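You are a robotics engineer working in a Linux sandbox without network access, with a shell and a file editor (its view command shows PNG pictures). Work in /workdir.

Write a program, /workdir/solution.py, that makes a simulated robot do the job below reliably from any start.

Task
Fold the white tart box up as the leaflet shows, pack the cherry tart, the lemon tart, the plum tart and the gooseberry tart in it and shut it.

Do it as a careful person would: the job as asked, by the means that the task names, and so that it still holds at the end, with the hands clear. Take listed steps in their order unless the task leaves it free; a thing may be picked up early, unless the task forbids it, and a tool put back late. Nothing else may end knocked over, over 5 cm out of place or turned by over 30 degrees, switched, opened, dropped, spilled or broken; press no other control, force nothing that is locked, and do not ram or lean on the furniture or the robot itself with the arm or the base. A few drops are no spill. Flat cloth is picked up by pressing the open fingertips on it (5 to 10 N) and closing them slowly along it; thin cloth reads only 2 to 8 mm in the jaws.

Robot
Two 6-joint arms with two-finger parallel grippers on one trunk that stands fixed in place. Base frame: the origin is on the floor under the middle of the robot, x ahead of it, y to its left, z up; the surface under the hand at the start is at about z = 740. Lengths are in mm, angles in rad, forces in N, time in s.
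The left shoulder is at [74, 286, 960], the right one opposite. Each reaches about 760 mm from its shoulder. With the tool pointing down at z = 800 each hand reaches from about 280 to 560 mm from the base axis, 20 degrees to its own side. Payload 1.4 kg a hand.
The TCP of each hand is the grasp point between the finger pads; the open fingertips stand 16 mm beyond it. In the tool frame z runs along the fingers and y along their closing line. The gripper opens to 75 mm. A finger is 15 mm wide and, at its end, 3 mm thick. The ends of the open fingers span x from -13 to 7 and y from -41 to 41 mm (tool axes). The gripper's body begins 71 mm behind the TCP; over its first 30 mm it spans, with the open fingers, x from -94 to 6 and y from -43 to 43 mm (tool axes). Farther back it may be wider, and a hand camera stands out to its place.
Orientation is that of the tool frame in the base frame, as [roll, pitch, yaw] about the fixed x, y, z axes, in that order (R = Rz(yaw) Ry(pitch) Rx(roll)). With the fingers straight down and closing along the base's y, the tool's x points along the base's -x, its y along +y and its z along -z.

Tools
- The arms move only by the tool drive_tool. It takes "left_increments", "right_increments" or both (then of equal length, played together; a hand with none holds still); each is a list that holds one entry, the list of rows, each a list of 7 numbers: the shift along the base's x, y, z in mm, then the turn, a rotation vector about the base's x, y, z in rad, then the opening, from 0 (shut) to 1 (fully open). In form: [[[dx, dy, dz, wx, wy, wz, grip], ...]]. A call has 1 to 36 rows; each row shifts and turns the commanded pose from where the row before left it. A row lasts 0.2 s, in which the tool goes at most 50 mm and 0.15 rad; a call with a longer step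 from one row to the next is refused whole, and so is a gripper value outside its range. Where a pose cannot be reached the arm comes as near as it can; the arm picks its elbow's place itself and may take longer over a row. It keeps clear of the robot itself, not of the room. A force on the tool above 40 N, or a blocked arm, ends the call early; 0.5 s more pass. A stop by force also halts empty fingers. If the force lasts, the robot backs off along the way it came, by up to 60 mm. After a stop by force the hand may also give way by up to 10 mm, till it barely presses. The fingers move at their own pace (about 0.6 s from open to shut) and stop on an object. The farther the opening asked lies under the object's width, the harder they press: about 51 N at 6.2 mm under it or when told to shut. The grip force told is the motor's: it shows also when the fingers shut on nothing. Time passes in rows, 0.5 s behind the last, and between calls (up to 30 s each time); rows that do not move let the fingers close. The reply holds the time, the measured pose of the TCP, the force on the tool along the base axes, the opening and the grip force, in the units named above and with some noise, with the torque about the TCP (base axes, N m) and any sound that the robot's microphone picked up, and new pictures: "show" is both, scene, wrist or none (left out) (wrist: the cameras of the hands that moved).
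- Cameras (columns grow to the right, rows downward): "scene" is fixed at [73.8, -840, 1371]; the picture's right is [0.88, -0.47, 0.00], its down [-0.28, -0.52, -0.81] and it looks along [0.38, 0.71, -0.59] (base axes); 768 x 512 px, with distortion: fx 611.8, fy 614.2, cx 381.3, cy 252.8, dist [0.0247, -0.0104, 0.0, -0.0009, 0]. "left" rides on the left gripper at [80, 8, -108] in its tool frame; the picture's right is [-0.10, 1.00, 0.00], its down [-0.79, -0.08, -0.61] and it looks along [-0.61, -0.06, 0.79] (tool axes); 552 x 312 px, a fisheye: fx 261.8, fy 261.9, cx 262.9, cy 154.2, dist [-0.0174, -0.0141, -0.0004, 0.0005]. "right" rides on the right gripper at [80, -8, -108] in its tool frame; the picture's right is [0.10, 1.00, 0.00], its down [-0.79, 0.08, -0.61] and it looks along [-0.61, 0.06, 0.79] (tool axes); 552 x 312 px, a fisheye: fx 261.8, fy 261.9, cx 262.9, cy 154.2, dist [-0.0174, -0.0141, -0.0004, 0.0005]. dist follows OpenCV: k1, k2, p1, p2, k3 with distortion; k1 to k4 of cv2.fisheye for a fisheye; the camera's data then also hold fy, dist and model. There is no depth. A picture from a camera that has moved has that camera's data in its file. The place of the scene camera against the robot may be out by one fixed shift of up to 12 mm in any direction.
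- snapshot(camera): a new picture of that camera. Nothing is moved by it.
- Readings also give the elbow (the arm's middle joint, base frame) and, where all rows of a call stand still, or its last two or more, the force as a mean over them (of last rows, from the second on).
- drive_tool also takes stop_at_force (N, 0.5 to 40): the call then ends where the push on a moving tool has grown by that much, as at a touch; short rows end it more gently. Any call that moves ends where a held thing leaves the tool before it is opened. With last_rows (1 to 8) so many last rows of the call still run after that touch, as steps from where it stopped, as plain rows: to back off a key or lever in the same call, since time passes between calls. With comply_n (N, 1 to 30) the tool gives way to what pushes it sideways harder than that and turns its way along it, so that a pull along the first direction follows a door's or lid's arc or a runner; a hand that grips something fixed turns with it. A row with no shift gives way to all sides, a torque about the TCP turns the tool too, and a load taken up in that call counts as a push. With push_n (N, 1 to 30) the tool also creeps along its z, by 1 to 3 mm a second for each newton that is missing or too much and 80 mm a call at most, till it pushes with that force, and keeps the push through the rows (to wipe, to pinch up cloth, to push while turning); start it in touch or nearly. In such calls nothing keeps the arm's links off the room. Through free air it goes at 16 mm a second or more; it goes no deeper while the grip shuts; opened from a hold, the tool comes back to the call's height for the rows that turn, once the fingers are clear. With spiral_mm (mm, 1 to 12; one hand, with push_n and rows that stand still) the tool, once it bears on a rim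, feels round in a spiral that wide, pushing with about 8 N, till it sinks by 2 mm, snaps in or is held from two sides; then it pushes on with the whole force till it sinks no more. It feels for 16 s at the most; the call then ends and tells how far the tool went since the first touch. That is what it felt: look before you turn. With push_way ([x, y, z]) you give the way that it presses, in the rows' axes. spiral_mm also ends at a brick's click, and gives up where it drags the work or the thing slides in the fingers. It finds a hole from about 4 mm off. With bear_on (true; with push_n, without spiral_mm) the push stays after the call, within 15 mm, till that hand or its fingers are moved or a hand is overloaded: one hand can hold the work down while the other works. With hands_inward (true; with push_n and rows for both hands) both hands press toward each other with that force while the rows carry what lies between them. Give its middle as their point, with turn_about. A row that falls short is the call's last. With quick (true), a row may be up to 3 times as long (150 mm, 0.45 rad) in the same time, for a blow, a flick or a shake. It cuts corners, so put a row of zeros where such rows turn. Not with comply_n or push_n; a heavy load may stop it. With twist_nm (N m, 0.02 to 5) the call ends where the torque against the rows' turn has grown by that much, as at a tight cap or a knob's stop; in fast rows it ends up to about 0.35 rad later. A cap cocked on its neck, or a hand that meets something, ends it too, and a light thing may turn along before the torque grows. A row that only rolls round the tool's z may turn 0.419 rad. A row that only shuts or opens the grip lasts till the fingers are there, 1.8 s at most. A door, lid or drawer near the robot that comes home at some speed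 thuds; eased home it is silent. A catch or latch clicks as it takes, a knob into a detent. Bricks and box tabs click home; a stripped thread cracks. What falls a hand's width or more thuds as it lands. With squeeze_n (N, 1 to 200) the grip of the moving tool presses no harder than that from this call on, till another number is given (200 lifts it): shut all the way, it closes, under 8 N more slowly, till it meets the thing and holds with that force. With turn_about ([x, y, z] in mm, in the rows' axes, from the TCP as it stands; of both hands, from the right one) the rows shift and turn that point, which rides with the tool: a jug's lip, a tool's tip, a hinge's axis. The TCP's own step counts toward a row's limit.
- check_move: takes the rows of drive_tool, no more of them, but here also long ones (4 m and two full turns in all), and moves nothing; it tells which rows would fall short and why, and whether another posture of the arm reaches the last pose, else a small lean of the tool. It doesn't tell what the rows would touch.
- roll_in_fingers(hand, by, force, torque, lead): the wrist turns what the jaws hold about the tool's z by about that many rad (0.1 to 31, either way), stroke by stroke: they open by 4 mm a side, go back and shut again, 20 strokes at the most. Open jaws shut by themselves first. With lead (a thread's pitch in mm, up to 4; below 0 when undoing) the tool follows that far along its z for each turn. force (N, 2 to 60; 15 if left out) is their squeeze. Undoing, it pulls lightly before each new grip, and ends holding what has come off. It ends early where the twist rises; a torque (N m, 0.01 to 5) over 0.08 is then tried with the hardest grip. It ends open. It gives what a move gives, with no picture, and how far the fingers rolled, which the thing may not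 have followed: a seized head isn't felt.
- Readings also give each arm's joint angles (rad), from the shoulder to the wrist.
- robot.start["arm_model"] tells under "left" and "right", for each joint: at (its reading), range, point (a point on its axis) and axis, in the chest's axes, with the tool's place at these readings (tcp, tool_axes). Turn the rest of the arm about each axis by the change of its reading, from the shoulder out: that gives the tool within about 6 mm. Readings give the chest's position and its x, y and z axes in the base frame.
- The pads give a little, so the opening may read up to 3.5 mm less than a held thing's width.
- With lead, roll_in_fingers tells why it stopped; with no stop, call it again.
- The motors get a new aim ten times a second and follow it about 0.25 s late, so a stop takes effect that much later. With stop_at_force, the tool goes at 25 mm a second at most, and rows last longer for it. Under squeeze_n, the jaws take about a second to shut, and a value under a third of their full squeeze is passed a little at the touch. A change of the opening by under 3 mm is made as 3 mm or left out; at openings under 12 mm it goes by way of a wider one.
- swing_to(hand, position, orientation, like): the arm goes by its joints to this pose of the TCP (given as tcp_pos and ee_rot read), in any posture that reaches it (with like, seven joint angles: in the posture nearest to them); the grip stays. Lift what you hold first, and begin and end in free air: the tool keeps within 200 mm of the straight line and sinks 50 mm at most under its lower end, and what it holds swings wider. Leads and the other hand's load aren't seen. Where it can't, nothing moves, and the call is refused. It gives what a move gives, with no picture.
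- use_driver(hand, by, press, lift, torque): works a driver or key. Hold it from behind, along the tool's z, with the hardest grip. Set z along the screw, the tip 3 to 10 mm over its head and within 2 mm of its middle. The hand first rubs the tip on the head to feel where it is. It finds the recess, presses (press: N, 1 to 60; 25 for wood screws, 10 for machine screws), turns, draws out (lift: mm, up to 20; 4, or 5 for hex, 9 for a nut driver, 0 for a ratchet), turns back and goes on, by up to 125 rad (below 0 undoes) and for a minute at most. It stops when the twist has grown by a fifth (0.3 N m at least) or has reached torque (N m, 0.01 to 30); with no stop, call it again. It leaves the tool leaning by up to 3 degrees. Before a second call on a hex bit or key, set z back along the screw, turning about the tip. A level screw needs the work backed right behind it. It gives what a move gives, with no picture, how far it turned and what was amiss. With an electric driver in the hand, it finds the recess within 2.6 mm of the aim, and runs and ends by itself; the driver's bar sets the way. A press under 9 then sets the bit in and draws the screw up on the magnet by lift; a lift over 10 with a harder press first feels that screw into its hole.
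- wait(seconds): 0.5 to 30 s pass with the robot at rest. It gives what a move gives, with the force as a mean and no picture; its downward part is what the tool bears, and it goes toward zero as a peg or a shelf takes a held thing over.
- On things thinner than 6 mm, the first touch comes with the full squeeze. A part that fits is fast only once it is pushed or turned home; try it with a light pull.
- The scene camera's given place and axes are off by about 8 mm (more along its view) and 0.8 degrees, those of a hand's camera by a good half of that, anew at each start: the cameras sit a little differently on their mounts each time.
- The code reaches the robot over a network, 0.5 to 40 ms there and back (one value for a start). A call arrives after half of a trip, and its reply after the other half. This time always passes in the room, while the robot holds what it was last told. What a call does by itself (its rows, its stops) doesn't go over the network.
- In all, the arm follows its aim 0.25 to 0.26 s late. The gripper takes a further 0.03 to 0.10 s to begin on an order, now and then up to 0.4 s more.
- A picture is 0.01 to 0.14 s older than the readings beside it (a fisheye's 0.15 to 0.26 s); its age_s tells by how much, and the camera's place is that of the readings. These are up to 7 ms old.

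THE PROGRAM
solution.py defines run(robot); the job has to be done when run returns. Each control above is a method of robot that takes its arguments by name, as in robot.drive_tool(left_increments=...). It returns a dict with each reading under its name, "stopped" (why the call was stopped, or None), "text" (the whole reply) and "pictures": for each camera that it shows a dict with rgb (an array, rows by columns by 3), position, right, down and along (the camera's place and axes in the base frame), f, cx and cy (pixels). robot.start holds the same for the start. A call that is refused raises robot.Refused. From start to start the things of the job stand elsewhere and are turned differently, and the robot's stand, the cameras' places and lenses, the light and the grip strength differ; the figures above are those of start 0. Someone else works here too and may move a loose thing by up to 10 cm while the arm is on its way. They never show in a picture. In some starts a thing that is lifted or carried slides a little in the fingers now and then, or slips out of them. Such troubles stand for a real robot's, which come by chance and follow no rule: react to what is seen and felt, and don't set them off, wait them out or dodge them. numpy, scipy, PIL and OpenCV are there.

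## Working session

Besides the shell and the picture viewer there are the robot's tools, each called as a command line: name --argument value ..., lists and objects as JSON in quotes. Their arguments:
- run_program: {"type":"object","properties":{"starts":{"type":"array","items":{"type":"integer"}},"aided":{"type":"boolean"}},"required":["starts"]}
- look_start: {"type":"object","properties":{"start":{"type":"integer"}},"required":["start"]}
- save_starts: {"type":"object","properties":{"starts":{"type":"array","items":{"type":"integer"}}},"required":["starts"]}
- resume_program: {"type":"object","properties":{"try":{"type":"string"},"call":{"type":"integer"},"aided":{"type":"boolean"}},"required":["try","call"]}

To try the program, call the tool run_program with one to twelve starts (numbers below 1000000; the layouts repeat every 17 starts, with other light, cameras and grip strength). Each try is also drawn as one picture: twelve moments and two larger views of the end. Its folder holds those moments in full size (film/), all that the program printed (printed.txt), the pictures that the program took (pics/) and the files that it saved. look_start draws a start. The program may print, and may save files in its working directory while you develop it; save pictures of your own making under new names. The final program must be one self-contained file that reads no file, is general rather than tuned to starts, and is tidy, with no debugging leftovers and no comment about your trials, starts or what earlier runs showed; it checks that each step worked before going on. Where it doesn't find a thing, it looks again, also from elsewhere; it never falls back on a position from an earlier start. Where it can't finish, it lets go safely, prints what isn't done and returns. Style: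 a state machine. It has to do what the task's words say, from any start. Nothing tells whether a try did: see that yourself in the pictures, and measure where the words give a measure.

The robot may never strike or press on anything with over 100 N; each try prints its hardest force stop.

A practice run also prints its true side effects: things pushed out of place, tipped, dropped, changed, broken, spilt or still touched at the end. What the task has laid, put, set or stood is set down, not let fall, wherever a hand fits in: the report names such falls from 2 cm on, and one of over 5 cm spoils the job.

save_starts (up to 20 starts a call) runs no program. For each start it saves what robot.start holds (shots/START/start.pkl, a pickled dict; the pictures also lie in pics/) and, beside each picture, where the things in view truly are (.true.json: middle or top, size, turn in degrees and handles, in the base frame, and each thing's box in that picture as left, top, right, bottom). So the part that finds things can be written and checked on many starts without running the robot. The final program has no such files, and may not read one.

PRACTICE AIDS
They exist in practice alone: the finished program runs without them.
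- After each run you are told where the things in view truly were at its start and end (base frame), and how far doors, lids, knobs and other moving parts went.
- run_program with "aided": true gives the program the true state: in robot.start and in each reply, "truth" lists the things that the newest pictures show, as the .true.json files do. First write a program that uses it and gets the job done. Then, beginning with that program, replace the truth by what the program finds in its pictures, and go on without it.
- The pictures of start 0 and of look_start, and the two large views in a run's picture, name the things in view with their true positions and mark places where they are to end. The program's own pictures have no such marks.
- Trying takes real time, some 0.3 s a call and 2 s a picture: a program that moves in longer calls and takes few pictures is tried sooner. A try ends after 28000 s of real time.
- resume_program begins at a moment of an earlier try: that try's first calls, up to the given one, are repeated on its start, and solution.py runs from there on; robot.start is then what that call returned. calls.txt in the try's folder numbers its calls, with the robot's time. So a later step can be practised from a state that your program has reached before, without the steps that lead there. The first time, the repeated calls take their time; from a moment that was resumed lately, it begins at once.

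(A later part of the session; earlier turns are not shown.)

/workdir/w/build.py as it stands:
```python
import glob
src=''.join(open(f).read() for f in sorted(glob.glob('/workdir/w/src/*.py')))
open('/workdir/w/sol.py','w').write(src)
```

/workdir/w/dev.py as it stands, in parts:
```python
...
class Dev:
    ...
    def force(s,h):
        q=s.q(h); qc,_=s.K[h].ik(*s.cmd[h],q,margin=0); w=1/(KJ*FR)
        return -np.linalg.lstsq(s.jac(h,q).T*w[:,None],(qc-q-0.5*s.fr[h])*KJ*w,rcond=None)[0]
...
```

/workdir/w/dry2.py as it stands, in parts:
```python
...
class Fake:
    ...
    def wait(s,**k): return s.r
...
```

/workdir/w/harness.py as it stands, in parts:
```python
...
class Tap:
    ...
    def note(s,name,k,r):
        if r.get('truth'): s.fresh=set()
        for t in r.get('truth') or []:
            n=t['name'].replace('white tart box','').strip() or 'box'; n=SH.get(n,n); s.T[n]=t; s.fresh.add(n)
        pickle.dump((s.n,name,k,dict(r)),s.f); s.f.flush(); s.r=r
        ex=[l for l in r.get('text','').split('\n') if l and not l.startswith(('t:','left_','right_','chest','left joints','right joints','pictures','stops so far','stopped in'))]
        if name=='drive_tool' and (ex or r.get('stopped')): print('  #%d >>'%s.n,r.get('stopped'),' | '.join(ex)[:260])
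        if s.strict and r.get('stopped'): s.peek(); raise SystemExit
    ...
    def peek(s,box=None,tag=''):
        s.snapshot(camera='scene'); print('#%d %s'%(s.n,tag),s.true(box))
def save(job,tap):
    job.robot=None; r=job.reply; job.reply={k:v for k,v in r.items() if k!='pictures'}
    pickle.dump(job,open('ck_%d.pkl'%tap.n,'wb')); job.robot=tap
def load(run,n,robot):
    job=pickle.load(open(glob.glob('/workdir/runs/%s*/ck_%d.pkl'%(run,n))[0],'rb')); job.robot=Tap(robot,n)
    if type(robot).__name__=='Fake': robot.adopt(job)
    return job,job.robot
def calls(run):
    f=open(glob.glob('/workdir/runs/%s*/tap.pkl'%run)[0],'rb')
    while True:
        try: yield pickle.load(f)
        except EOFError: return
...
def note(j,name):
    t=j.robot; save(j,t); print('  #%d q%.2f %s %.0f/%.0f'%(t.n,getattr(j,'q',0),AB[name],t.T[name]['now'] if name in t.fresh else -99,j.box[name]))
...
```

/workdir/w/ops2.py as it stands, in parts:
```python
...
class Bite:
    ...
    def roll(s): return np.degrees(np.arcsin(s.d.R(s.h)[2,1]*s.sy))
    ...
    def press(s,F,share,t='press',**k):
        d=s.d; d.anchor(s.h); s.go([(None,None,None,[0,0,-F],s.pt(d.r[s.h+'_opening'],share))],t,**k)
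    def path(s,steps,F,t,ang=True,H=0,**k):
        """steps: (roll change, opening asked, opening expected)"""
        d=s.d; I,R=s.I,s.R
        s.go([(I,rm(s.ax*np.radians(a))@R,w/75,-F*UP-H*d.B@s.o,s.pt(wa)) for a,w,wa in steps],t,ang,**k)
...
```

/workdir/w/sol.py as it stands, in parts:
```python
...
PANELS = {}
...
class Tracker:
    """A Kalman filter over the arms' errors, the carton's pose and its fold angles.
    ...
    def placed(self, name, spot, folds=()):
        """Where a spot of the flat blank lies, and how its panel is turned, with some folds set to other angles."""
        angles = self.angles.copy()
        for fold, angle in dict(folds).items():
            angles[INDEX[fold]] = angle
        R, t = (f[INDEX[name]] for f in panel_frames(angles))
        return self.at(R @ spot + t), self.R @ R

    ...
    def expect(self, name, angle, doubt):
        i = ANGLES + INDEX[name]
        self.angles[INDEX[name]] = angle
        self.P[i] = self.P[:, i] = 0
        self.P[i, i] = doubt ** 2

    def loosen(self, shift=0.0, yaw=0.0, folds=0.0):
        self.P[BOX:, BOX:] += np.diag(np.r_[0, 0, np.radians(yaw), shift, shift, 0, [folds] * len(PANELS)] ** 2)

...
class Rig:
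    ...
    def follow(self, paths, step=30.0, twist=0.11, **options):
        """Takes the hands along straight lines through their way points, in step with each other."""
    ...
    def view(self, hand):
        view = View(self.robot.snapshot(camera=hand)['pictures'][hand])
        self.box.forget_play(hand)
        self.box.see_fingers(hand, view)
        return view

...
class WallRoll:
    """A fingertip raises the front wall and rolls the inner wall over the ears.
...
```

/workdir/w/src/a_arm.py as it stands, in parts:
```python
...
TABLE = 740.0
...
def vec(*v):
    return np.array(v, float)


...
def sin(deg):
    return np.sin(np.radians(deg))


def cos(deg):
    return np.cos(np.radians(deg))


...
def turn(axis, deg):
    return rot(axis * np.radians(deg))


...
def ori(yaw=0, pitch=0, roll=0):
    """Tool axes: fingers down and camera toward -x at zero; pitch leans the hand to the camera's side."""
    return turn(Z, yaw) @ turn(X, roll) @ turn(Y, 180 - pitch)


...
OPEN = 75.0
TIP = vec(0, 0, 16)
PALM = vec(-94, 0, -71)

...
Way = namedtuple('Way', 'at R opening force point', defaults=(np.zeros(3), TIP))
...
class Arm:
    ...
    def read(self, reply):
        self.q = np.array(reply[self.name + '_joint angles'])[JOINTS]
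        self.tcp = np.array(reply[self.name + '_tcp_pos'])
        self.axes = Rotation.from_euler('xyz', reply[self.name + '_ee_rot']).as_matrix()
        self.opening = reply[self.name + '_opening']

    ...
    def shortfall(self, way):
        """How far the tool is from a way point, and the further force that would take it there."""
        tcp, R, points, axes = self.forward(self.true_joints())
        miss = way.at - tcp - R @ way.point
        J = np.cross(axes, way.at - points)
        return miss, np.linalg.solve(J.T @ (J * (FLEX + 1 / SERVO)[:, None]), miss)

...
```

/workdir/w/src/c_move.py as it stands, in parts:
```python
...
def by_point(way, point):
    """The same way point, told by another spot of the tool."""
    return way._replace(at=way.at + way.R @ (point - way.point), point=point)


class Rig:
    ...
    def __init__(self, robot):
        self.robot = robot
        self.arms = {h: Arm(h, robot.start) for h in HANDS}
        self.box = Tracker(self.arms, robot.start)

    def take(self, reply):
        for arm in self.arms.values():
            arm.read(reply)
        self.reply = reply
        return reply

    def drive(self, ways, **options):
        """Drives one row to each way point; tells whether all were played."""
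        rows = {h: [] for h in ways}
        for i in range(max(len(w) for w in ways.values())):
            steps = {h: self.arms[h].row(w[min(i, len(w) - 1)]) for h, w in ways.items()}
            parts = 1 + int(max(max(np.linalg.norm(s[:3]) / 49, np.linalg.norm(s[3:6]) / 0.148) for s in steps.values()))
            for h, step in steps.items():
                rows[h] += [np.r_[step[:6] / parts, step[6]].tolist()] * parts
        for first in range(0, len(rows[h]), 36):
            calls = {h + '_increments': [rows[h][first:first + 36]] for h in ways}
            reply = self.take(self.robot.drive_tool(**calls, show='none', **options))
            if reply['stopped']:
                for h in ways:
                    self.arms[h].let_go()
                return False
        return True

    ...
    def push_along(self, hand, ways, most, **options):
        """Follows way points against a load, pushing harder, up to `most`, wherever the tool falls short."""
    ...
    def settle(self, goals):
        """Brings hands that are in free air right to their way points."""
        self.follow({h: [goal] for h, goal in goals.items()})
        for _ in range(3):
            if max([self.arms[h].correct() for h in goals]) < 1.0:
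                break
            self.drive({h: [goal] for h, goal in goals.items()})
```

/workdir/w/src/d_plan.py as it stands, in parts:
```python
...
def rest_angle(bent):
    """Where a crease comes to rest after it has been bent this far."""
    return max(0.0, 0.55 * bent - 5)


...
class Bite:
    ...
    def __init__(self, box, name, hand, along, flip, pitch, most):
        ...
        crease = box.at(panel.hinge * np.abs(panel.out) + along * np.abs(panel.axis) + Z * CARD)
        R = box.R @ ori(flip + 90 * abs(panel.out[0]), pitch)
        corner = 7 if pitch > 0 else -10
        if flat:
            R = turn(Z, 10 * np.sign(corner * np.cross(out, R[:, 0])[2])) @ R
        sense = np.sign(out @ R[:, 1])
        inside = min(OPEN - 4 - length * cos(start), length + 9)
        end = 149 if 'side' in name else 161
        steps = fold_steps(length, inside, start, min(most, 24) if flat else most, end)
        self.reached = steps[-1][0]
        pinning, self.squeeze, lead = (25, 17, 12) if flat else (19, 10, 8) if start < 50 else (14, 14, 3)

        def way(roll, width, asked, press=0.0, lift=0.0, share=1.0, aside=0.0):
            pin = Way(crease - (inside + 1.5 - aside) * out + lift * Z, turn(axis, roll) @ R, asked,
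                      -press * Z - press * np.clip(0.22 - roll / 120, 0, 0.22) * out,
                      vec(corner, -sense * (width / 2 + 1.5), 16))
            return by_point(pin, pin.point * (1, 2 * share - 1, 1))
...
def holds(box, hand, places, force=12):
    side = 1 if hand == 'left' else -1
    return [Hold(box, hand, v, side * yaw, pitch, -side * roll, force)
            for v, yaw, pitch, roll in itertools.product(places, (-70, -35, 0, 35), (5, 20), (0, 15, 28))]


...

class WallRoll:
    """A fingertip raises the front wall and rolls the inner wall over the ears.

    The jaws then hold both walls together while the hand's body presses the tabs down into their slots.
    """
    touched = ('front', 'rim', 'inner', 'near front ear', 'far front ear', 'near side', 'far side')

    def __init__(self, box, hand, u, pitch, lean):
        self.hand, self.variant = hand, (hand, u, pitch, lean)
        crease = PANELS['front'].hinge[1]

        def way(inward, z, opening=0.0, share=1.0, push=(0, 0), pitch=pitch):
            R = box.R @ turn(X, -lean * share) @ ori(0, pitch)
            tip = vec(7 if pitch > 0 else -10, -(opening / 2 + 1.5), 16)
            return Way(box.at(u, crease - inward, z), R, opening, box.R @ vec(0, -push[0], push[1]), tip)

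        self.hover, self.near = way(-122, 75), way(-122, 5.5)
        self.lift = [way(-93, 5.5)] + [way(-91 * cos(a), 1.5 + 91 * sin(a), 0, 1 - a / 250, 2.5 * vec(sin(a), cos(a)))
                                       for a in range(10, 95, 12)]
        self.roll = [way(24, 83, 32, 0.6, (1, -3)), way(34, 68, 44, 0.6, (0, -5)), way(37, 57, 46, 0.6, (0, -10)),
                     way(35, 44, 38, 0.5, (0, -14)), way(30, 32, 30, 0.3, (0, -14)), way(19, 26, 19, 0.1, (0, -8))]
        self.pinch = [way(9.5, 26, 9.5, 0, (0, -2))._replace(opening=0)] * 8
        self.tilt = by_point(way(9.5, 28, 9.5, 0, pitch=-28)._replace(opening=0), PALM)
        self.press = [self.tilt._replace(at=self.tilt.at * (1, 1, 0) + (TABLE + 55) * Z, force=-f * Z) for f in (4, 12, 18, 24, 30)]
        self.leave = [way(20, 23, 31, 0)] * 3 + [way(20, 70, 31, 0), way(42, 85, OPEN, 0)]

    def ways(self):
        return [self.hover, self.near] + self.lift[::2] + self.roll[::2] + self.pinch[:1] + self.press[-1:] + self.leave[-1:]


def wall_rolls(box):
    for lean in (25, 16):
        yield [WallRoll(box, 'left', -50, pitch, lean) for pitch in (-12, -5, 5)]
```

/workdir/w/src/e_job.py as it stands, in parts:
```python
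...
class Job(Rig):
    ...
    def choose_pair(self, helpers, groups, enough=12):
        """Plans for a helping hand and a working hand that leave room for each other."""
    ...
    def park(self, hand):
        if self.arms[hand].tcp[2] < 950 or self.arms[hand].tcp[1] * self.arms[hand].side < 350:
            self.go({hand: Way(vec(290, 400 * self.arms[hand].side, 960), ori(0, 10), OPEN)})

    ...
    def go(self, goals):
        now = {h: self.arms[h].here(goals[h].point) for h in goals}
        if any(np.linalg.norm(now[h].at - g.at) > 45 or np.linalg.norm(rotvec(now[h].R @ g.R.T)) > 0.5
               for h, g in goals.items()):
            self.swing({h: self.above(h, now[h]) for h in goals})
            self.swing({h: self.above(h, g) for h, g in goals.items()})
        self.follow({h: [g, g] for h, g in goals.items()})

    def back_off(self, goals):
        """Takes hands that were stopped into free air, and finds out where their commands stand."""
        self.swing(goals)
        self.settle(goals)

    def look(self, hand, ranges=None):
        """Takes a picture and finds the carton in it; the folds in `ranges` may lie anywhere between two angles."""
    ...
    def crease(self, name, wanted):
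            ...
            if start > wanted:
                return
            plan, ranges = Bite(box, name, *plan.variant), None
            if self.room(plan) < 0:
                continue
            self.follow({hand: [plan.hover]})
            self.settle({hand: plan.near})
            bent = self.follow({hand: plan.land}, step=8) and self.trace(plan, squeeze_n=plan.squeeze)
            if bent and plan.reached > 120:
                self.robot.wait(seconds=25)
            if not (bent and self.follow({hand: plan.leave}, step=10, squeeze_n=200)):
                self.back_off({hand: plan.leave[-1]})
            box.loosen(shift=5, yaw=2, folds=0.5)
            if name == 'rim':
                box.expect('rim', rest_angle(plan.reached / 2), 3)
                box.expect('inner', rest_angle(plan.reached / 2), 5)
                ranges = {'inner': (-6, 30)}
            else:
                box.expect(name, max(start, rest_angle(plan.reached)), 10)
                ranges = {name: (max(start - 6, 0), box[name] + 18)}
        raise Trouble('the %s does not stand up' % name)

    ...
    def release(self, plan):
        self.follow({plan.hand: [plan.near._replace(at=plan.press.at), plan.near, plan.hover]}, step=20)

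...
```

resume_program --try "059_start14" --call 440 --aided true

```text
start 14: the program ran to its end; ended at 933 s after 42 calls; force stops 0; side effects: gk carton front is still touched; gk carton inner is still touched; gk carton roll is still touched; picture: runs/066_start14/film.png
truly, at the start (base frame, mm): white tart box middle [415.0, 49.0, 741.0], turned 170.0 degrees; cherry tart middle [439.0, 442.0, 750.0], turned 147.0 degrees; white tart box inside top [414.0, 47.0, 743.0], turned 170.0 degrees; lemon tart middle [543.0, 374.0, 750.0], turned -117.0 degrees; plum tart middle [332.0, -359.0, 750.0], turned -134.0 degrees; gooseberry tart middle [640.0, -308.0, 750.0], turned 64.0 degrees; white tart box right front ear middle [330.0, 179.0, 741.0], turned to -0.0 degrees (shut 90.0, open 0.0); white tart box wall top middle [440.0, 187.0, 741.0], turned to -0.0 degrees (shut 90.0, open 0.0); white tart box front wall middle [435.0, 159.0, 741.0], turned to -0.0 degrees (shut 90.0, open 0.0); white tart box inner wall middle [445.0, 215.0, 741.0], turned to -0.0 degrees (shut 90.0, open 0.0); white tart box right lid wing middle [279.0, -153.0, 741.0], turned to 0.0 degrees (shut 90.0, open 0.0); white tart box right side middle [309.0, 68.0, 741.0], turned to -0.0 degrees (shut 90.0, open 0.0); white tart box right back ear middle [289.0, -42.0, 741.0], turned to 0.0 degrees (shut 90.0, open 0.0); white tart box lid middle [375.0, -167.0, 741.0], turned to 0.0 degrees (shut 90.0, open 0.0); white tart box back wall middle [394.0, -62.0, 741.0], turned to -0.0 degrees (shut 90.0, open 0.0); white tart box lid flap middle [356.0, -268.0, 741.0], turned to 0.0 degrees (shut 90.0, open 0.0)
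truly, at the end (base frame, mm): white tart box middle [388.0, 57.0, 742.0], turned 167.0 degrees; cherry tart middle [439.0, 442.0, 750.0], turned 147.0 degrees; white tart box inside top [388.0, 56.0, 743.0], turned 167.0 degrees; lemon tart middle [543.0, 374.0, 750.0], turned -117.0 degrees; plum tart middle [332.0, -359.0, 750.0], turned -134.0 degrees; gooseberry tart middle [640.0, -308.0, 750.0], turned 64.0 degrees; white tart box right front ear middle [354.0, 150.0, 769.0], turned to 89.8 degrees (shut 90.0, open 0.0); white tart box wall top middle [406.0, 140.0, 796.0], turned to 31.9 degrees (shut 90.0, open 0.0); white tart box inner wall middle [404.0, 128.0, 775.0], turned to 124.3 degrees (shut 90.0, open 0.0); white tart box front wall middle [407.0, 142.0, 767.0], turned to 90.3 degrees (shut 90.0, open 0.0); white tart box right back ear middle [317.0, -12.0, 769.0], turned to 90.0 degrees (shut 90.0, open 0.0); white tart box left back ear middle [423.0, -35.0, 769.0], turned to 90.3 degrees (shut 90.0, open 0.0); white tart box back wall middle [364.0, -52.0, 742.0], turned to -0.0 degrees (shut 90.0, open 0.0); white tart box right side middle [307.0, 76.0, 767.0], turned to 86.9 degrees (shut 90.0, open 0.0); white tart box left side middle [469.0, 39.0, 767.0], turned to 86.9 degrees (shut 90.0, open 0.0); white tart box left front ear middle [459.0, 127.0, 769.0], turned to 89.8 degrees (shut 90.0, open 0.0)
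truly, parts that move: white tart box right front ear turns from 90 (shut) to 0 (open) degrees: -0 at the start, -0 to 100.9 on the way, 89.8 at the end; white tart box wall top turns from 90 (shut) to 0 (open) degrees: -0 at the start, -0 to 32 on the way, 31.9 at the end; white tart box front wall turns from 90 (shut) to 0 (open) degrees: -0 at the start, -0 to 92.6 on the way, 90.3 at the end; white tart box inner wall turns from 90 (shut) to 0 (open) degrees: -0 at the start, -0 to 125.4 on the way, 124.3 at the end; white tart box right lid wing turns from 90 (shut) to 0 (open) degrees: 0 at the start, 0 to 0 on the way, 0 at the end; white tart box right side turns from 90 (shut) to 0 (open) degrees: -0 at the start, -0 to 86.9 on the way, 86.9 at the end; white tart box right back ear turns from 90 (shut) to 0 (open) degrees: 0 at the start, 0 to 90 on the way, 90 at the end; white tart box lid turns from 90 (shut) to 0 (open) degrees: 0 at the start, 0 to 0 on the way, -0 at the end
16.615262485733766
[-2.3  0.7  1.8] [ 0. -1. -3.] w32 g0 #450  [388, 55] y-13 fr=91 ri=13 in=35 NS=77 NFE=93
[-2.2 -1.  -0. ] [-0.2  0.3 -4.3] w44 g1 #452  [388, 55] y-13 fr=92 ri=18 in=53 NS=77 NFE=100
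[-2.4 -2.6 -3. ] [ -0.6  -0.8 -11. ] w47 g0 #455  [388, 55] y-13 fr=92 ri=16 in=72 NS=78 NFE=101
[ -2.5  -0.3 -12.9] [ -0.6  -2.4 -15.8] w38 g0 #459  [388, 55] y-13 fr=92 ri=16 in=77 NS=80 NFE=101
[ -2.5   2.8 -21.9] [ -0.5  -2.7 -15.8] w32 g8 #463  [388, 55] y-13 fr=92 ri=12 in=87 NS=81 NFE=99
[ -1.6   2.5 -14.2] [ -0.5  -2.7 -15.8] w22 g20 #467  [388, 55] y-13 fr=90 ri=21 in=117 NS=84 NFE=90
#469  [388, 55] y-13 fr=90 ri=24 in=119 NS=86 NFE=90
#471  [388, 55] y-13 fr=90 ri=25 in=124 NS=86 NFE=90
-4.0 [  0.8   1.6 -16.2] [3.5, -1.1, 10.1] 17.9 #473  [388, 55] y-13 fr=90 ri=26 in=125 NS=86 NFE=90
-12.0 [  1.6  -0.  -10.9] [-0.2, -0.2, 19.1] 17.9 #475  [388, 55] y-13 fr=90 ri=31 in=124 NS=87 NFE=90
-18.0 [  1.5  -0.4 -10.6] [-1.7, -0.9, 24.8] 17.9 #477  [388, 55] y-13 fr=90 ri=31 in=124 NS=87 NFE=90
-24.0 [ 4.  -0.4 -6.5] [-0.4, -0.3, 29.8] 17.9 #479  [388, 55] y-13 fr=90 ri=32 in=124 NS=87 NFE=90
  #480 >> stopped in row 3 (left hand): the arm was blocked; the commanded pose is now the measured one 
-30.0 [  2.9   0.2 -11. ] [0.5, -1.3, 4.2] 17.7 #481  [388, 55] y-13 fr=90 ri=32 in=124 NS=87 NFE=90
```

```bash
cd /workdir; ls runs/066_start14/pics | grep png | tail -4; python - <<'E'
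from PIL import Image
import glob
a=Image.open(sorted(glob.glob('runs/066_start14/pics/*right.png'))[-1]); c=Image.open(sorted(glob.glob('runs/066_start14/pics/*scene.png'))[-2])
W=Image.new('RGB',(1500,624))
W.paste(a.crop((100,60,500,312)).resize((990,624),Image.BICUBIC),(0,0))
W.paste(c.crop((220,100,400,320)).resize((510,624),Image.BICUBIC),(990,0))
W.save('w/m.png')
E
```

```text
537_scene.png
539_scene.png
541_scene.png
542_right.png
```

View /workdir/w/m.png

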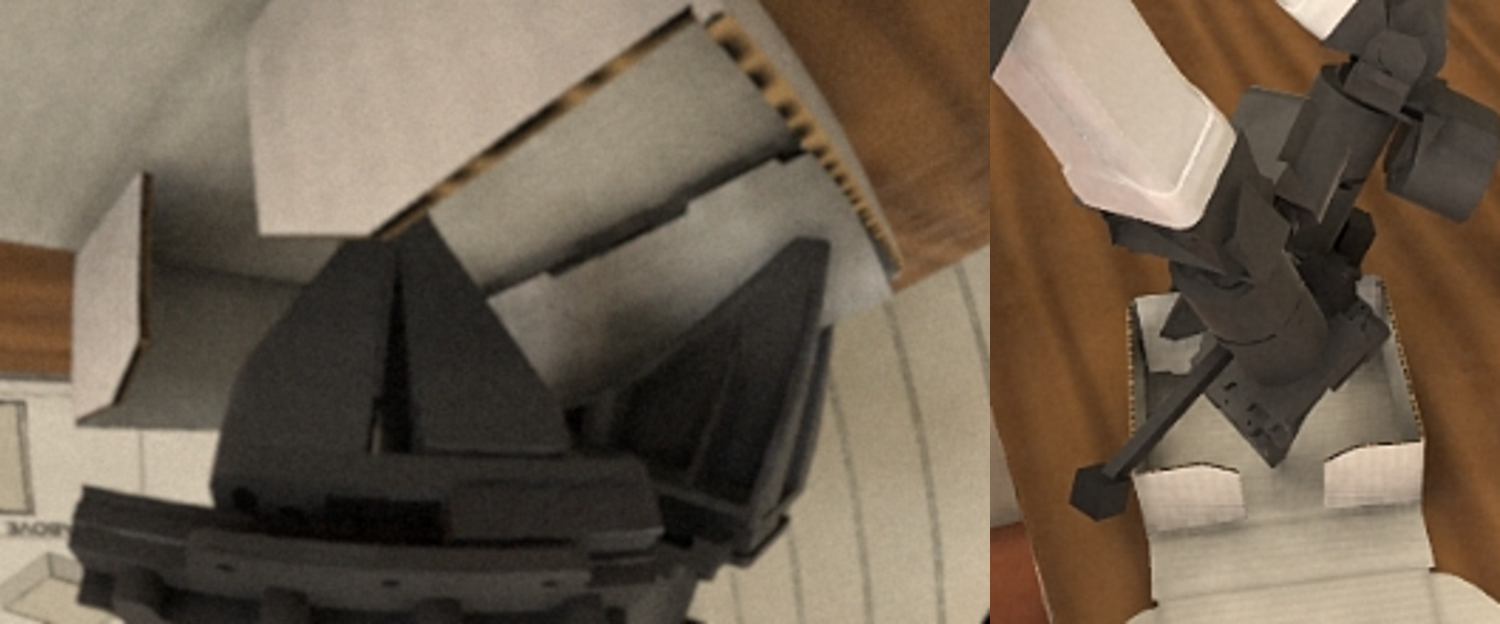

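```bash
cd /workdir; cat > solution.py <<'E'
import sys; sys.path.insert(0,'/workdir/w')
from harness import *
def run(robot):
    j,tap=load('066',469,robot); Tap.strict=False; box=j.box; Tap.mute=('NBE','FBE','FS','FFE')
    plan=WallRoll(box,'left',-50,-5,25); hand='left'
    j.follow({hand:plan.pinch},step=8,squeeze_n=28); print(j.reply['left_opening'],end=' '); tap.peek()
    j.follow({hand:[plan.tilt]},step=8,twist=0.05); print(j.reply['left_opening'],end=' '); tap.peek()
    for w,sq in zip([plan.press[i] for i in (1,2,3,3,3,3)],(28,28,28,16,8,20)):
        j.follow({hand:[w]*3},step=6,squeeze_n=sq); print(w.force[2],sq,box.R.T@j.arms[hand].shortfall(w)[0],j.reply['left_force'],j.reply['left_opening'],j.reply['left_grip_force'],end=' '); tap.peek()
    j.view('right'); save(j,tap)
E
```

```text
(no output)
```

resume_program --try "066_start14" --call 469 --aided true

```text
start 14: the program ran to its end; ended at 937 s after 17 calls; force stops 0; side effects: gk carton is still touched; gk carton front is still touched; gk carton inner is still touched; gk carton roll is still touched; picture: runs/067_start14/film.png
truly, at the start (base frame, mm): white tart box middle [415.0, 49.0, 741.0], turned 170.0 degrees; cherry tart middle [439.0, 442.0, 750.0], turned 147.0 degrees; white tart box inside top [414.0, 47.0, 743.0], turned 170.0 degrees; lemon tart middle [543.0, 374.0, 750.0], turned -117.0 degrees; plum tart middle [332.0, -359.0, 750.0], turned -134.0 degrees; gooseberry tart middle [640.0, -308.0, 750.0], turned 64.0 degrees; white tart box right front ear middle [330.0, 179.0, 741.0], turned to -0.0 degrees (shut 90.0, open 0.0); white tart box wall top middle [440.0, 187.0, 741.0], turned to -0.0 degrees (shut 90.0, open 0.0);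 white tart box front wall middle [435.0, 159.0, 741.0], turned to -0.0 degrees (shut 90.0, open 0.0); white tart box inner wall middle [445.0, 215.0, 741.0], turned to -0.0 degrees (shut 90.0, open 0.0); white tart box right lid wing middle [279.0, -153.0, 741.0], turned to 0.0 degrees (shut 90.0, open 0.0); white tart box right side middle [309.0, 68.0, 741.0], turned to -0.0 degrees (shut 90.0, open 0.0); white tart box right back ear middle [289.0, -42.0, 741.0], turned to 0.0 degrees (shut 90.0, open 0.0); white tart box lid middle [375.0, -167.0, 741.0], turned to 0.0 degrees (shut 90.0, open 0.0); white tart box back wall middle [394.0, -62.0, 741.0], turned to -0.0 degrees (shut 90.0, open 0.0); white tart box lid flap middle [356.0, -268.0, 741.0], turned to 0.0 degrees (shut 90.0, open 0.0)
truly, at the end (base frame, mm): white tart box middle [388.0, 58.0, 741.0], turned 167.0 degrees; cherry tart middle [439.0, 442.0, 750.0], turned 147.0 degrees; white tart box inside top [388.0, 56.0, 743.0], turned 167.0 degrees; lemon tart middle [543.0, 374.0, 750.0], turned -117.0 degrees; plum tart middle [332.0, -359.0, 750.0], turned -134.0 degrees; gooseberry tart middle [640.0, -308.0, 750.0], turned 64.0 degrees; white tart box right front ear middle [354.0, 150.0, 768.0], turned to 89.6 degrees (shut 90.0, open 0.0); white tart box wall top middle [406.0, 139.0, 793.0], turned to 81.1 degrees (shut 90.0, open 0.0); white tart box inner wall middle [405.0, 136.0, 768.0], turned to 99.3 degrees (shut 90.0, open 0.0); white tart box front wall middle [407.0, 142.0, 767.0], turned to 89.6 degrees (shut 90.0, open 0.0); white tart box right back ear middle [318.0, -12.0, 768.0], turned to 90.0 degrees (shut 90.0, open 0.0); white tart box left back ear middle [422.0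, -35.0, 768.0], turned to 90.3 degrees (shut 90.0, open 0.0); white tart box back wall middle [364.0, -52.0, 741.0], turned to 0.0 degrees (shut 90.0, open 0.0); white tart box right side middle [308.0, 75.0, 767.0], turned to 88.8 degrees (shut 90.0, open 0.0); white tart box left side middle [468.0, 40.0, 767.0], turned to 88.8 degrees (shut 90.0, open 0.0); white tart box left front ear middle [457.0, 128.0, 768.0], turned to 89.6 degrees (shut 90.0, open 0.0)
truly, parts that move: white tart box right front ear turns from 90 (shut) to 0 (open) degrees: -0 at the start, -0 to 100.9 on the way, 89.6 at the end; white tart box wall top turns from 90 (shut) to 0 (open) degrees: -0 at the start, -0 to 81.1 on the way, 81.1 at the end; white tart box front wall turns from 90 (shut) to 0 (open) degrees: -0 at the start, -0 to 92.6 on the way, 89.6 at the end; white tart box inner wall turns from 90 (shut) to 0 (open) degrees: -0 at the start, -0 to 125.3 on the way, 99.3 at the end; white tart box right lid wing turns from 90 (shut) to 0 (open) degrees: 0 at the start, 0 to 0 on the way, 0 at the end; white tart box right side turns from 90 (shut) to 0 (open) degrees: -0 at the start, -0 to 88.8 on the way, 88.8 at the end; white tart box right back ear turns from 90 (shut) to 0 (open) degrees: 0 at the start, 0 to 90 on the way, 90 at the end; white tart box lid turns from 90 (shut) to 0 (open) degrees: 0 at the start, 0 to 0 on the way, -0 at the end
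13.5 #471  [388, 55] y-13 fr=90 ri=33 in=125 NS=87 NFE=90
9.4 #473  [388, 55] y-13 fr=90 ri=50 in=123 NS=87 NFE=90
-12.0 28 [ -0.2  -1.2 -14.9] [7.2, -1.6, 17.6] 8.6 25.6 #475  [388, 55] y-13 fr=90 ri=56 in=121 NS=88 NFE=90
-18.0 28 [  1.5  -1.9 -12.6] [11.4, -3.7, 23.1] 8.6 25.2 #477  [388, 55] y-13 fr=90 ri=59 in=120 NS=88 NFE=90
-24.0 28 [ 3.3 -1.6 -8.8] [13.3, -5.0, 28.3] 8.8 27.2 #479  [388, 56] y-13 fr=90 ri=60 in=119 NS=88 NFE=90
-24.0 16 [ 3.2 -1.2 -8.3] [10.2, -3.4, 28.2] 8.8 17.6 #481  [388, 56] y-13 fr=90 ri=61 in=119 NS=88 NFE=90
  #482 >> None heard: click, click
-24.0 8 [ 3.3 -1.9 -5.8] [5.0, -2.0, 28.4] 9.6 9.9 #483  [388, 56] y-13 fr=90 ri=81 in=99 NS=89 NFE=90
-24.0 20 [ 3.4 -1.8 -5.4] [5.3, -0.8, 28.6] 9.4 16.5 #485  [388, 56] y-13 fr=90 ri=81 in=99 NS=89 NFE=90
```

```bash
cd /workdir; python - <<'E'
import sys; sys.path.insert(0,'/workdir/w')
from harness import *
for n,name,k,r in calls('067'):
    if n==482: print([a for a in r if not a.startswith(('left','right'))]); print(r['text'][-400:])
s=open('w/src/d_plan.py').read()
a=s.index('class WallRoll:')
s=s[:a]+'''class WallRoll:
    """A fingertip raises the front wall and rolls the inner wall over the ears.

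    The jaws then hold both walls together while the palm presses the tabs down into their slots.
    """
    touched = ('front', 'rim', 'inner', 'near front ear', 'far front ear', 'near side', 'far side')

    def __init__(self, box, hand, u, pitch, lean):
        self.hand, self.variant = hand, (hand, u, pitch, lean)
        crease = PANELS['front'].hinge[1]

        def way(inward, z, opening=0.0, share=1.0, push=(0, 0), pitch=pitch):
            R = box.R @ turn(X, -lean * share) @ ori(0, pitch)
            tip = vec(7 if pitch > 0 else -10, -(opening / 2 + 1.5), 16)
            return Way(box.at(u, crease - inward, z), R, opening, box.R @ vec(0, -push[0], push[1]), tip)

        edge = box.R.T @ (box.placed('inner', vec(u, 199.6, 0))[0] - box.origin)
        first = np.degrees(np.arctan2(edge[2] - 1.5, edge[1] - crease))
        low = max(5.5, edge[2] - 18)
        self.hover, self.near = way(crease - edge[1] - 13, edge[2] + 45), way(crease - edge[1] - 11, low)
        self.lift = [way(crease - edge[1] + 14, low)] + [
            way(-(91 + a / 12) * cos(a), 1.5 + (91 + a / 12) * sin(a), 0, 1 - a / 250, 2.5 * vec(sin(a), cos(a)))
            for a in np.linspace(first + 5, 86, 7)]
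        self.roll = [way(14, 100, 20, 0.6, (2, -1)), way(27, 87, 36, 0.6, (1, -3)), way(33, 71, 45, 0.6, (0, -5)),
                     way(33, 56, 46, 0.6, (0, -10)), way(31, 44, 40, 0.5, (0, -14)), way(28, 32, 30, 0.3, (0, -14)),
                     way(19, 26, 19, 0.1, (0, -8))]
        self.pinch = [way(9.5, 24, 9.5, 0, (0, -4))._replace(opening=0)] * 8
        self.tilt = by_point(way(9.5, 30, 9.5, 0, pitch=-28)._replace(opening=0), PALM)
        self.press = [self.tilt._replace(at=self.tilt.at * (1, 1, 0) + (TABLE + 55) * Z, force=-f * Z) for f in (10, 21, 25)]
        self.leave = [self.tilt] + [self.tilt._replace(opening=30)] * 2 + [way(20, 72, 31, 0, pitch=-15), way(42, 95, OPEN, 0)]

    def ways(self):
        return [self.hover, self.near] + self.lift[::2] + self.roll[::2] + self.pinch[:1] + self.press[-1:] + self.leave[-2:]


def wall_rolls(box):
    for lean in (25, 16):
        yield [WallRoll(box, 'left', -50, pitch, lean) for pitch in (-5, 5)]


class LidLift:
    """The jaws take the upright flap and lift the lid by it, which bends the back wall up."""
    touched = ('back', 'lid', 'flap', 'near wing', 'far wing')
    HIGH = 66

    def __init__(self, box, hand, u, pitch):
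        self.hand, self.variant = hand, (hand, u, pitch)

        def way(back, flap, opening, out=0.0, pull=0.0):
            at, R = box.placed('flap', vec(u, -324 - out, 0), {'back': back, 'flap': flap})
            return Way(at, R @ turn(X, 90) @ ori(0, pitch), opening, pull * box.R @ vec(0, sin(back), cos(back)), np.zeros(3))

        back, flap = box['back'], box['flap']
        self.hover, self.near = way(back, 90, OPEN, 65), way(back, flap, 34)
        self.take = [way(back, flap, 0)] * 6
        self.work = [way(a, np.interp(a, (back, self.HIGH), (flap, 62)), 0, pull=1.5)
                     for a in np.linspace(back, self.HIGH, 8)[1:]]
        self.leave = [way(52, 70, 0), way(38, 85, 0)] + [way(38, 85, 34)] * 3 + [way(38, 85, 34, 45)]

    def ways(self):
        return [self.hover, self.near] + self.work[::-3] + self.leave[-1:]


def lid_lifts(box):
    yield [LidLift(box, 'right', u, pitch) for u in (0, -30, 30) for pitch in (5, 18, -10)]


class Shoehorn:
    """Slanted fingers hold the carton by the front wall's top and lead the flap in behind it."""
    touched = ('front', 'rim', 'inner', 'near front ear', 'far front ear')

    def __init__(self, box, hand, u, pitch, lean):
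        self.hand, self.variant = hand, (hand, u, pitch, lean)
        R = box.R @ turn(X, -lean) @ ori(0, pitch)
        way = lambda v, z, press=0: Way(box.at(u, v, z), R, 0, press * box.R @ vec(0, -0.2, -1), vec(0, 3, 13))
        self.hover, self.near, self.press = way(100, 100), way(81, 65), way(81, 55, 14)
        self.leave = [way(81, 55), way(92, 66), self.hover]

    def ways(self):
        return [self.hover, self.press]


class LidPush:
    """Shut fingers push the back wall upright from behind and the lid down."""
    touched = ('back', 'lid', 'flap', 'near wing', 'far wing')

    def __init__(self, box, hand, u, pitch):
        self.hand, self.variant = hand, (hand, u, pitch)

        def way(back, lid, along, lean, off=0.0, push=0.0, drag=0.0):
            at, R = box.placed('lid', vec(u, -135.8 - along, -1.5 - off), {'back': back, 'lid': lid})
            return Way(at, box.R @ turn(X, lean) @ ori(0, pitch), 0, R @ vec(0, -drag, push), vec(0, 3, 16))

        back, lid = box['back'], box['lid']
        self.near = way(back, lid, 178, 35, 25)
        self.hover = self.near._replace(at=self.near.at + box.R @ vec(0, -15, 70))
        self.work = [way(back + 4, lid, 152, 35, 14)] + [
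            way(a, max(lid, 6), np.interp(a, (50, 90), (150, 125)), 35, np.interp(a, (40, 80), (14, 0)), 1.5)
            for a in np.linspace(back + 14, 88, 5)]
        self.work += [way(90, a, s, lean, 0, 230 / s) for a, s, lean in ((15, 100, 33), (27, 80, 28), (40, 72, 22))]
        self.close = [way(91, a, 40 + 0.6 * a, 18, 0, 4, 1) for a in (52, 62, 70, 77, 83)]
        self.home = way(91, 90, 100, 18, 0, 9, 2.5)
        self.leave = [way(90, 90, 100, 18, off) for off in (0, 12, 60)]

    def ways(self):
        return [self.hover, self.near] + self.work[::2] + self.close[::2] + [self.home]
'''
s=s.replace("min(most, 24) if flat else most","min(most, 24) if flat and name != 'rim' else most")
open('w/src/d_plan.py','w').write(s)
s=open('w/src/a_arm.py').read()
s=s.replace("PALM = vec(-94, 0, -71)","PALM = vec(-94, 0, -62)")
open('w/src/a_arm.py','w').write(s)
s=open('w/src/c_move.py').read()
s=s.replace("""        self.box = Tracker(self.arms, robot.start)
""","""        self.box = Tracker(self.arms, robot.start)
        self.clicks = 0
""").replace("""        self.reply = reply
""","""        self.reply = reply
        self.clicks += sum(line.count('click') for line in reply['text'].splitlines() if line.startswith('heard'))
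""").replace("if reply['stopped']:","if reply['stopped'] or 'out of reach' in reply['text']:")
open('w/src/c_move.py','w').write(s)
s=open('w/src/e_job.py').read()
s=s.replace("""            if bent and plan.reached > 120:""","""            if bent and (plan.reached > 120 or name == 'rim'):""")
s=s.replace("""                box.expect('rim', rest_angle(plan.reached / 2), 3)
                box.expect('inner', rest_angle(plan.reached / 2), 5)
                ranges = {'inner': (-6, 30)}""","""                box.expect('rim', 0.1 * rest_angle(plan.reached), 3)
                box.expect('inner', 0.9 * rest_angle(plan.reached), 8)
                ranges = {'inner': (-3, box['inner'] + 18)}""")
s+='''
    def roll_wall(self):
        box = self.box
        hold, plan = self.choose_pair(lambda hand: holds(box, hand, (-30, -50), 17), wall_rolls(box))
        hand = plan.hand
        self.park(hand)
        hold = self.hold(hold)
        self.go({hand: plan.hover})
        self.look(hand)
        self.note('inner')
        plan = WallRoll(box, *plan.variant)
        self.follow({hand: [plan.hover, plan.near._replace(at=plan.near.at + 15 * Z)]})
        self.settle({hand: plan.near})
        self.clicks = 0
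        going = (self.follow({hand: plan.lift}, step=8, squeeze_n=28) and self.push_along(hand, plan.roll, 16)
                 and self.follow({hand: plan.pinch}, step=8, squeeze_n=28)
                 and self.follow({hand: [plan.tilt] + plan.press[:2]}, step=8, twist=0.06))
        for press, squeeze in ((1, 9), (2, 9), (2, 5), (2, 30), (2, 4)):
            print(self.arms[hand].shortfall(plan.press[press])[0], self.arms[hand].opening, end=' '); self.robot.peek()
            if going and self.clicks < 2:
                going = self.follow({hand: [plan.press[press]] * 4}, squeeze_n=squeeze)
            else:
                break
        if not (going and self.follow({hand: plan.leave}, step=12, squeeze_n=200)):
            self.back_off({hand: plan.leave[-1]})
        for name, angle in (('front', 90), ('rim', 82), ('inner', 98), ('near side', 88), ('far side', 88),
                            ('near front ear', 90), ('far front ear', 90)):
            box.expect(name, angle, 2)
        box.loosen(shift=3, yaw=1.5)
        self.look(hand)
        self.release(hold)
        self.note('front')

    def lift_lid(self):
        box = self.box
        hold, plan = self.choose_pair(lambda hand: holds(box, hand, (20, 35)), lid_lifts(box))
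        hand = plan.hand
        self.park(hand)
        hold = self.hold(hold)
        self.go({hand: plan.hover})
        self.look(hand)
        self.note('flap')
        plan = LidLift(box, *plan.variant)
        self.follow({hand: [plan.hover, plan.near._replace(at=plan.near.at + 35 * Z)]})
        self.settle({hand: plan.near})
        self.follow({hand: plan.take + plan.work}, step=10, squeeze_n=28)
        self.robot.peek(box)
        self.robot.wait(seconds=20)
        self.follow({hand: plan.leave}, step=12, squeeze_n=200)
        box.loosen(shift=3, yaw=1.5, folds=2)
        box.expect('back', 35, 8)
        box.expect('lid', 2, 4)
        box.expect('flap', box['flap'], 6)
        self.look(hand, {'back': (15, 50)})
        self.release(hold)
        self.note('back')
'''
open('w/src/e_job.py','w').write(s)
E
cat > solution.py <<'E'
import sys; sys.path.insert(0,'/workdir/w')
from harness import *
def run(robot):
    j,tap=load('057',301,robot); Tap.strict=False; box=j.box; Tap.mute=('NBE','FBE','FS','FFE'); j.clicks=0
    j.crease('rim',18); j.roll_wall(); tap.peek(box); save(j,tap)
E
python w/dry2.py | grep -v "^\[" | cut -c1-200
```

```text
['stopped', 'text', 't', 'chest position', 'chest axes', 'heard', 'stops so far', 'truth', 'pictures']
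, 18.69]
right_torque: [0.04, 0.02, 0.02]
right_opening: 0.0
right_grip_force: 44.4
right_joint angles: [0.754, 0.672, 0.0, 1.93, 0.016, 1.546, 0.429]
right_elbow: [193.9, -174.1, 1167.1]
left joints allow a turn about the tool's z of: [2.094, -1.92]
chest position: [-0.5, -0.2, 960.0]
chest axes: [[1.0, 0.0, 0.0005], [0.0, 1.0, 0.0002], [-0.0005, -0.0002, 1.0]]
heard: click, click
stops so far: 2
  #307 q0.70 ri -0/-3
l -10 0 5 38 plan 47 | th-0 r0/37 w59/59 g0 in170 z13 sl0  #314 q0.70 ri -0/2
pair 22 ('right', -30, 35, 20, 15, 17) ('left', -50, -5, 25)
  #325 q0.70 in -0/19
  #365 q0.70 fr -0/90
#366  [415, 47] y-10 est [386, 39] y-14.1 fr=-0/90 ri=-0/82 in=-0/98 NS=-0/88 NFE=-0/90
14 dry done 51 calls 312 rows 0 s
```

```bash
cd /workdir; python - <<'E'
s=open('w/src/c_move.py').read()
s=s.replace("sum(line.count('click') for line in reply['text'].splitlines() if line.startswith('heard'))","str(reply.get('heard')).count('click')")
open('w/src/c_move.py','w').write(s)
E
```

```text
(no output)
```

resume_program --try "057_start14" --call 301 --aided true

```text
start 14: the program ran to its end; ended at 844 s after 86 calls; force stops 0; side effects: none; picture: runs/068_start14/film.png
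truly, at the start (base frame, mm): white tart box middle [415.0, 49.0, 741.0], turned 170.0 degrees; cherry tart middle [439.0, 442.0, 750.0], turned 147.0 degrees; white tart box inside top [414.0, 47.0, 743.0], turned 170.0 degrees; lemon tart middle [543.0, 374.0, 750.0], turned -117.0 degrees; plum tart middle [332.0, -359.0, 750.0], turned -134.0 degrees; gooseberry tart middle [640.0, -308.0, 750.0], turned 64.0 degrees; white tart box right front ear middle [330.0, 179.0, 741.0], turned to -0.0 degrees (shut 90.0, open 0.0); white tart box wall top middle [440.0, 187.0, 741.0], turned to -0.0 degrees (shut 90.0, open 0.0); white tart box front wall middle [435.0, 159.0, 741.0], turned to -0.0 degrees (shut 90.0, open 0.0); white tart box inner wall middle [445.0, 215.0, 741.0], turned to -0.0 degrees (shut 90.0, open 0.0); white tart box right lid wing middle [279.0, -153.0, 741.0], turned to 0.0 degrees (shut 90.0, open 0.0); white tart box right side middle [309.0, 68.0, 741.0], turned to -0.0 degrees (shut 90.0, open 0.0); white tart box right back ear middle [289.0, -42.0, 741.0], turned to 0.0 degrees (shut 90.0, open 0.0); white tart box lid middle [375.0, -167.0, 741.0], turned to 0.0 degrees (shut 90.0, open 0.0); white tart box back wall middle [394.0, -62.0, 741.0], turned to -0.0 degrees (shut 90.0, open 0.0); white tart box lid flap middle [356.0, -268.0, 741.0], turned to 0.0 degrees (shut 90.0, open 0.0)
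truly, at the end (base frame, mm): white tart box middle [400.0, 41.0, 742.0], turned 167.0 degrees; cherry tart middle [439.0, 442.0, 750.0], turned 147.0 degrees; white tart box inside top [400.0, 40.0, 743.0], turned 167.0 degrees; lemon tart middle [543.0, 374.0, 750.0], turned -117.0 degrees; plum tart middle [332.0, -359.0, 750.0], turned -134.0 degrees; gooseberry tart middle [640.0, -308.0, 750.0], turned 64.0 degrees; white tart box right front ear middle [363.0, 136.0, 773.0], turned to 88.7 degrees (shut 90.0, open 0.0); white tart box right back ear middle [324.0, -26.0, 773.0], turned to 89.9 degrees (shut 90.0, open 0.0); white tart box left back ear middle [438.0, -53.0, 772.0], turned to 90.2 degrees (shut 90.0, open 0.0); white tart box right side middle [316.0, 61.0, 767.0], turned to 77.4 degrees (shut 90.0, open 0.0); white tart box inner wall middle [432.0, 176.0, 782.0], turned to 81.8 degrees (shut 90.0, open 0.0); white tart box back wall middle [375.0, -68.0, 742.0], turned to 0.0 degrees (shut 90.0, open 0.0); white tart box left side middle [485.0, 22.0, 767.0], turned to 78.7 degrees (shut 90.0, open 0.0); white tart box front wall middle [426.0, 150.0, 748.0], turned to 15.2 degrees (shut 90.0, open 0.0); white tart box wall top middle [432.0, 177.0, 756.0], turned to 2.6 degrees (shut 90.0, open 0.0); white tart box left front ear middle [476.0, 111.0, 772.0], turned to 86.5 degrees (shut 90.0, open 0.0)
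truly, parts that move: white tart box right front ear turns from 90 (shut) to 0 (open) degrees: -0 at the start, -0 to 89.5 on the way, 88.7 at the end; white tart box wall top turns from 90 (shut) to 0 (open) degrees: -0 at the start, -0.1 to 14.1 on the way, 2.6 at the end; white tart box front wall turns from 90 (shut) to 0 (open) degrees: -0 at the start, -0.1 to 65.5 on the way, 15.2 at the end; white tart box inner wall turns from 90 (shut) to 0 (open) degrees: -0 at the start, -0 to 145.2 on the way, 81.8 at the end; white tart box right lid wing turns from 90 (shut) to 0 (open) degrees: 0 at the start, 0 to 0.1 on the way, 0 at the end; white tart box right side turns from 90 (shut) to 0 (open) degrees: -0 at the start, -0 to 85.9 on the way, 77.4 at the end; white tart box right back ear turns from 90 (shut) to 0 (open) degrees: 0 at the start, 0 to 90.4 on the way, 89.9 at the end; white tart box lid turns from 90 (shut) to 0 (open) degrees: 0 at the start, 0 to 0 on the way, -0 at the end
  #308 q0.74 ri -0/-3
l -10 0 5 38 plan 47 | th1 r37/37 w55/59 g0 in8 z-1 sl5  #320 q0.73 ri 1/3
l -10 0 5 38 plan 53 | th12 r37/37 w56/56 g4 in9 z2 sl1  #332 q0.74 ri 2/2
pair 22 ('right', -30, 35, 20, 15, 17) ('left', -50, -5, 25)
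  #345 q0.54 in 27/26
[-0.8  3.1 -2.7] [-0. -2. -1.] w20 g1 #351  [393, 36] y-10 fr=57 ri=12 in=51 NS=77 NFE=88
[-0.1 -2.2  3.4] [-0.  -0.7 -3.6] w36 g0 #353  [393, 36] y-10 fr=33 ri=14 in=85 NS=77 NFE=88
[ 0.4 -2.1  4.8] [-0.2 -1.  -1.7] w45 g0 #357  [393, 36] y-10 fr=17 ri=12 in=110 NS=77 NFE=88
[ 0.3 -2.3  6.1] [-0.4 -0.6 -2.3] w45 g0 #361  [393, 36] y-10 fr=4 ri=12 in=130 NS=77 NFE=88
[ 0.2 -2.4  3.6] [-0.4 -0.1 -1.5] w40 g0 #365  [393, 36] y-10 fr=8 ri=10 in=139 NS=77 NFE=88
[ 2.2 -2.8 -0.9] [-0.5 -0.2 -0.5] w30 g0 #367  [393, 36] y-10 fr=16 ri=10 in=144 NS=77 NFE=88
[ 1.6  2.  -4. ] [ 0.1 -0.9 -0.4] w18 g1 #371  [393, 36] y-10 fr=22 ri=9 in=145 NS=77 NFE=88
[-7.8 -2.9  2.8] 2.3 #374  [400, 39] y-13 fr=23 ri=3 in=82 NS=86 NFE=89
[-7.9 -2.3  2.4] 2.6 #376  [400, 39] y-13 fr=23 ri=3 in=82 NS=86 NFE=89
[-3.  -3.8  5.2] 3.1 #378  [400, 39] y-13 fr=22 ri=3 in=82 NS=80 NFE=89
[-2.  -4.   5.5] 2.9 #380  [400, 39] y-13 fr=12 ri=3 in=82 NS=78 NFE=89
[-1.5 -4.1  6.4] 2.3 #382  [400, 39] y-13 fr=11 ri=3 in=82 NS=78 NFE=89
  #386 q0.53 fr 15/90
#387  [400, 39] y-13 est [391, 31] y-10.5 fr=15/90 ri=3/82 in=82/98 NS=77/88 NFE=89/90
```

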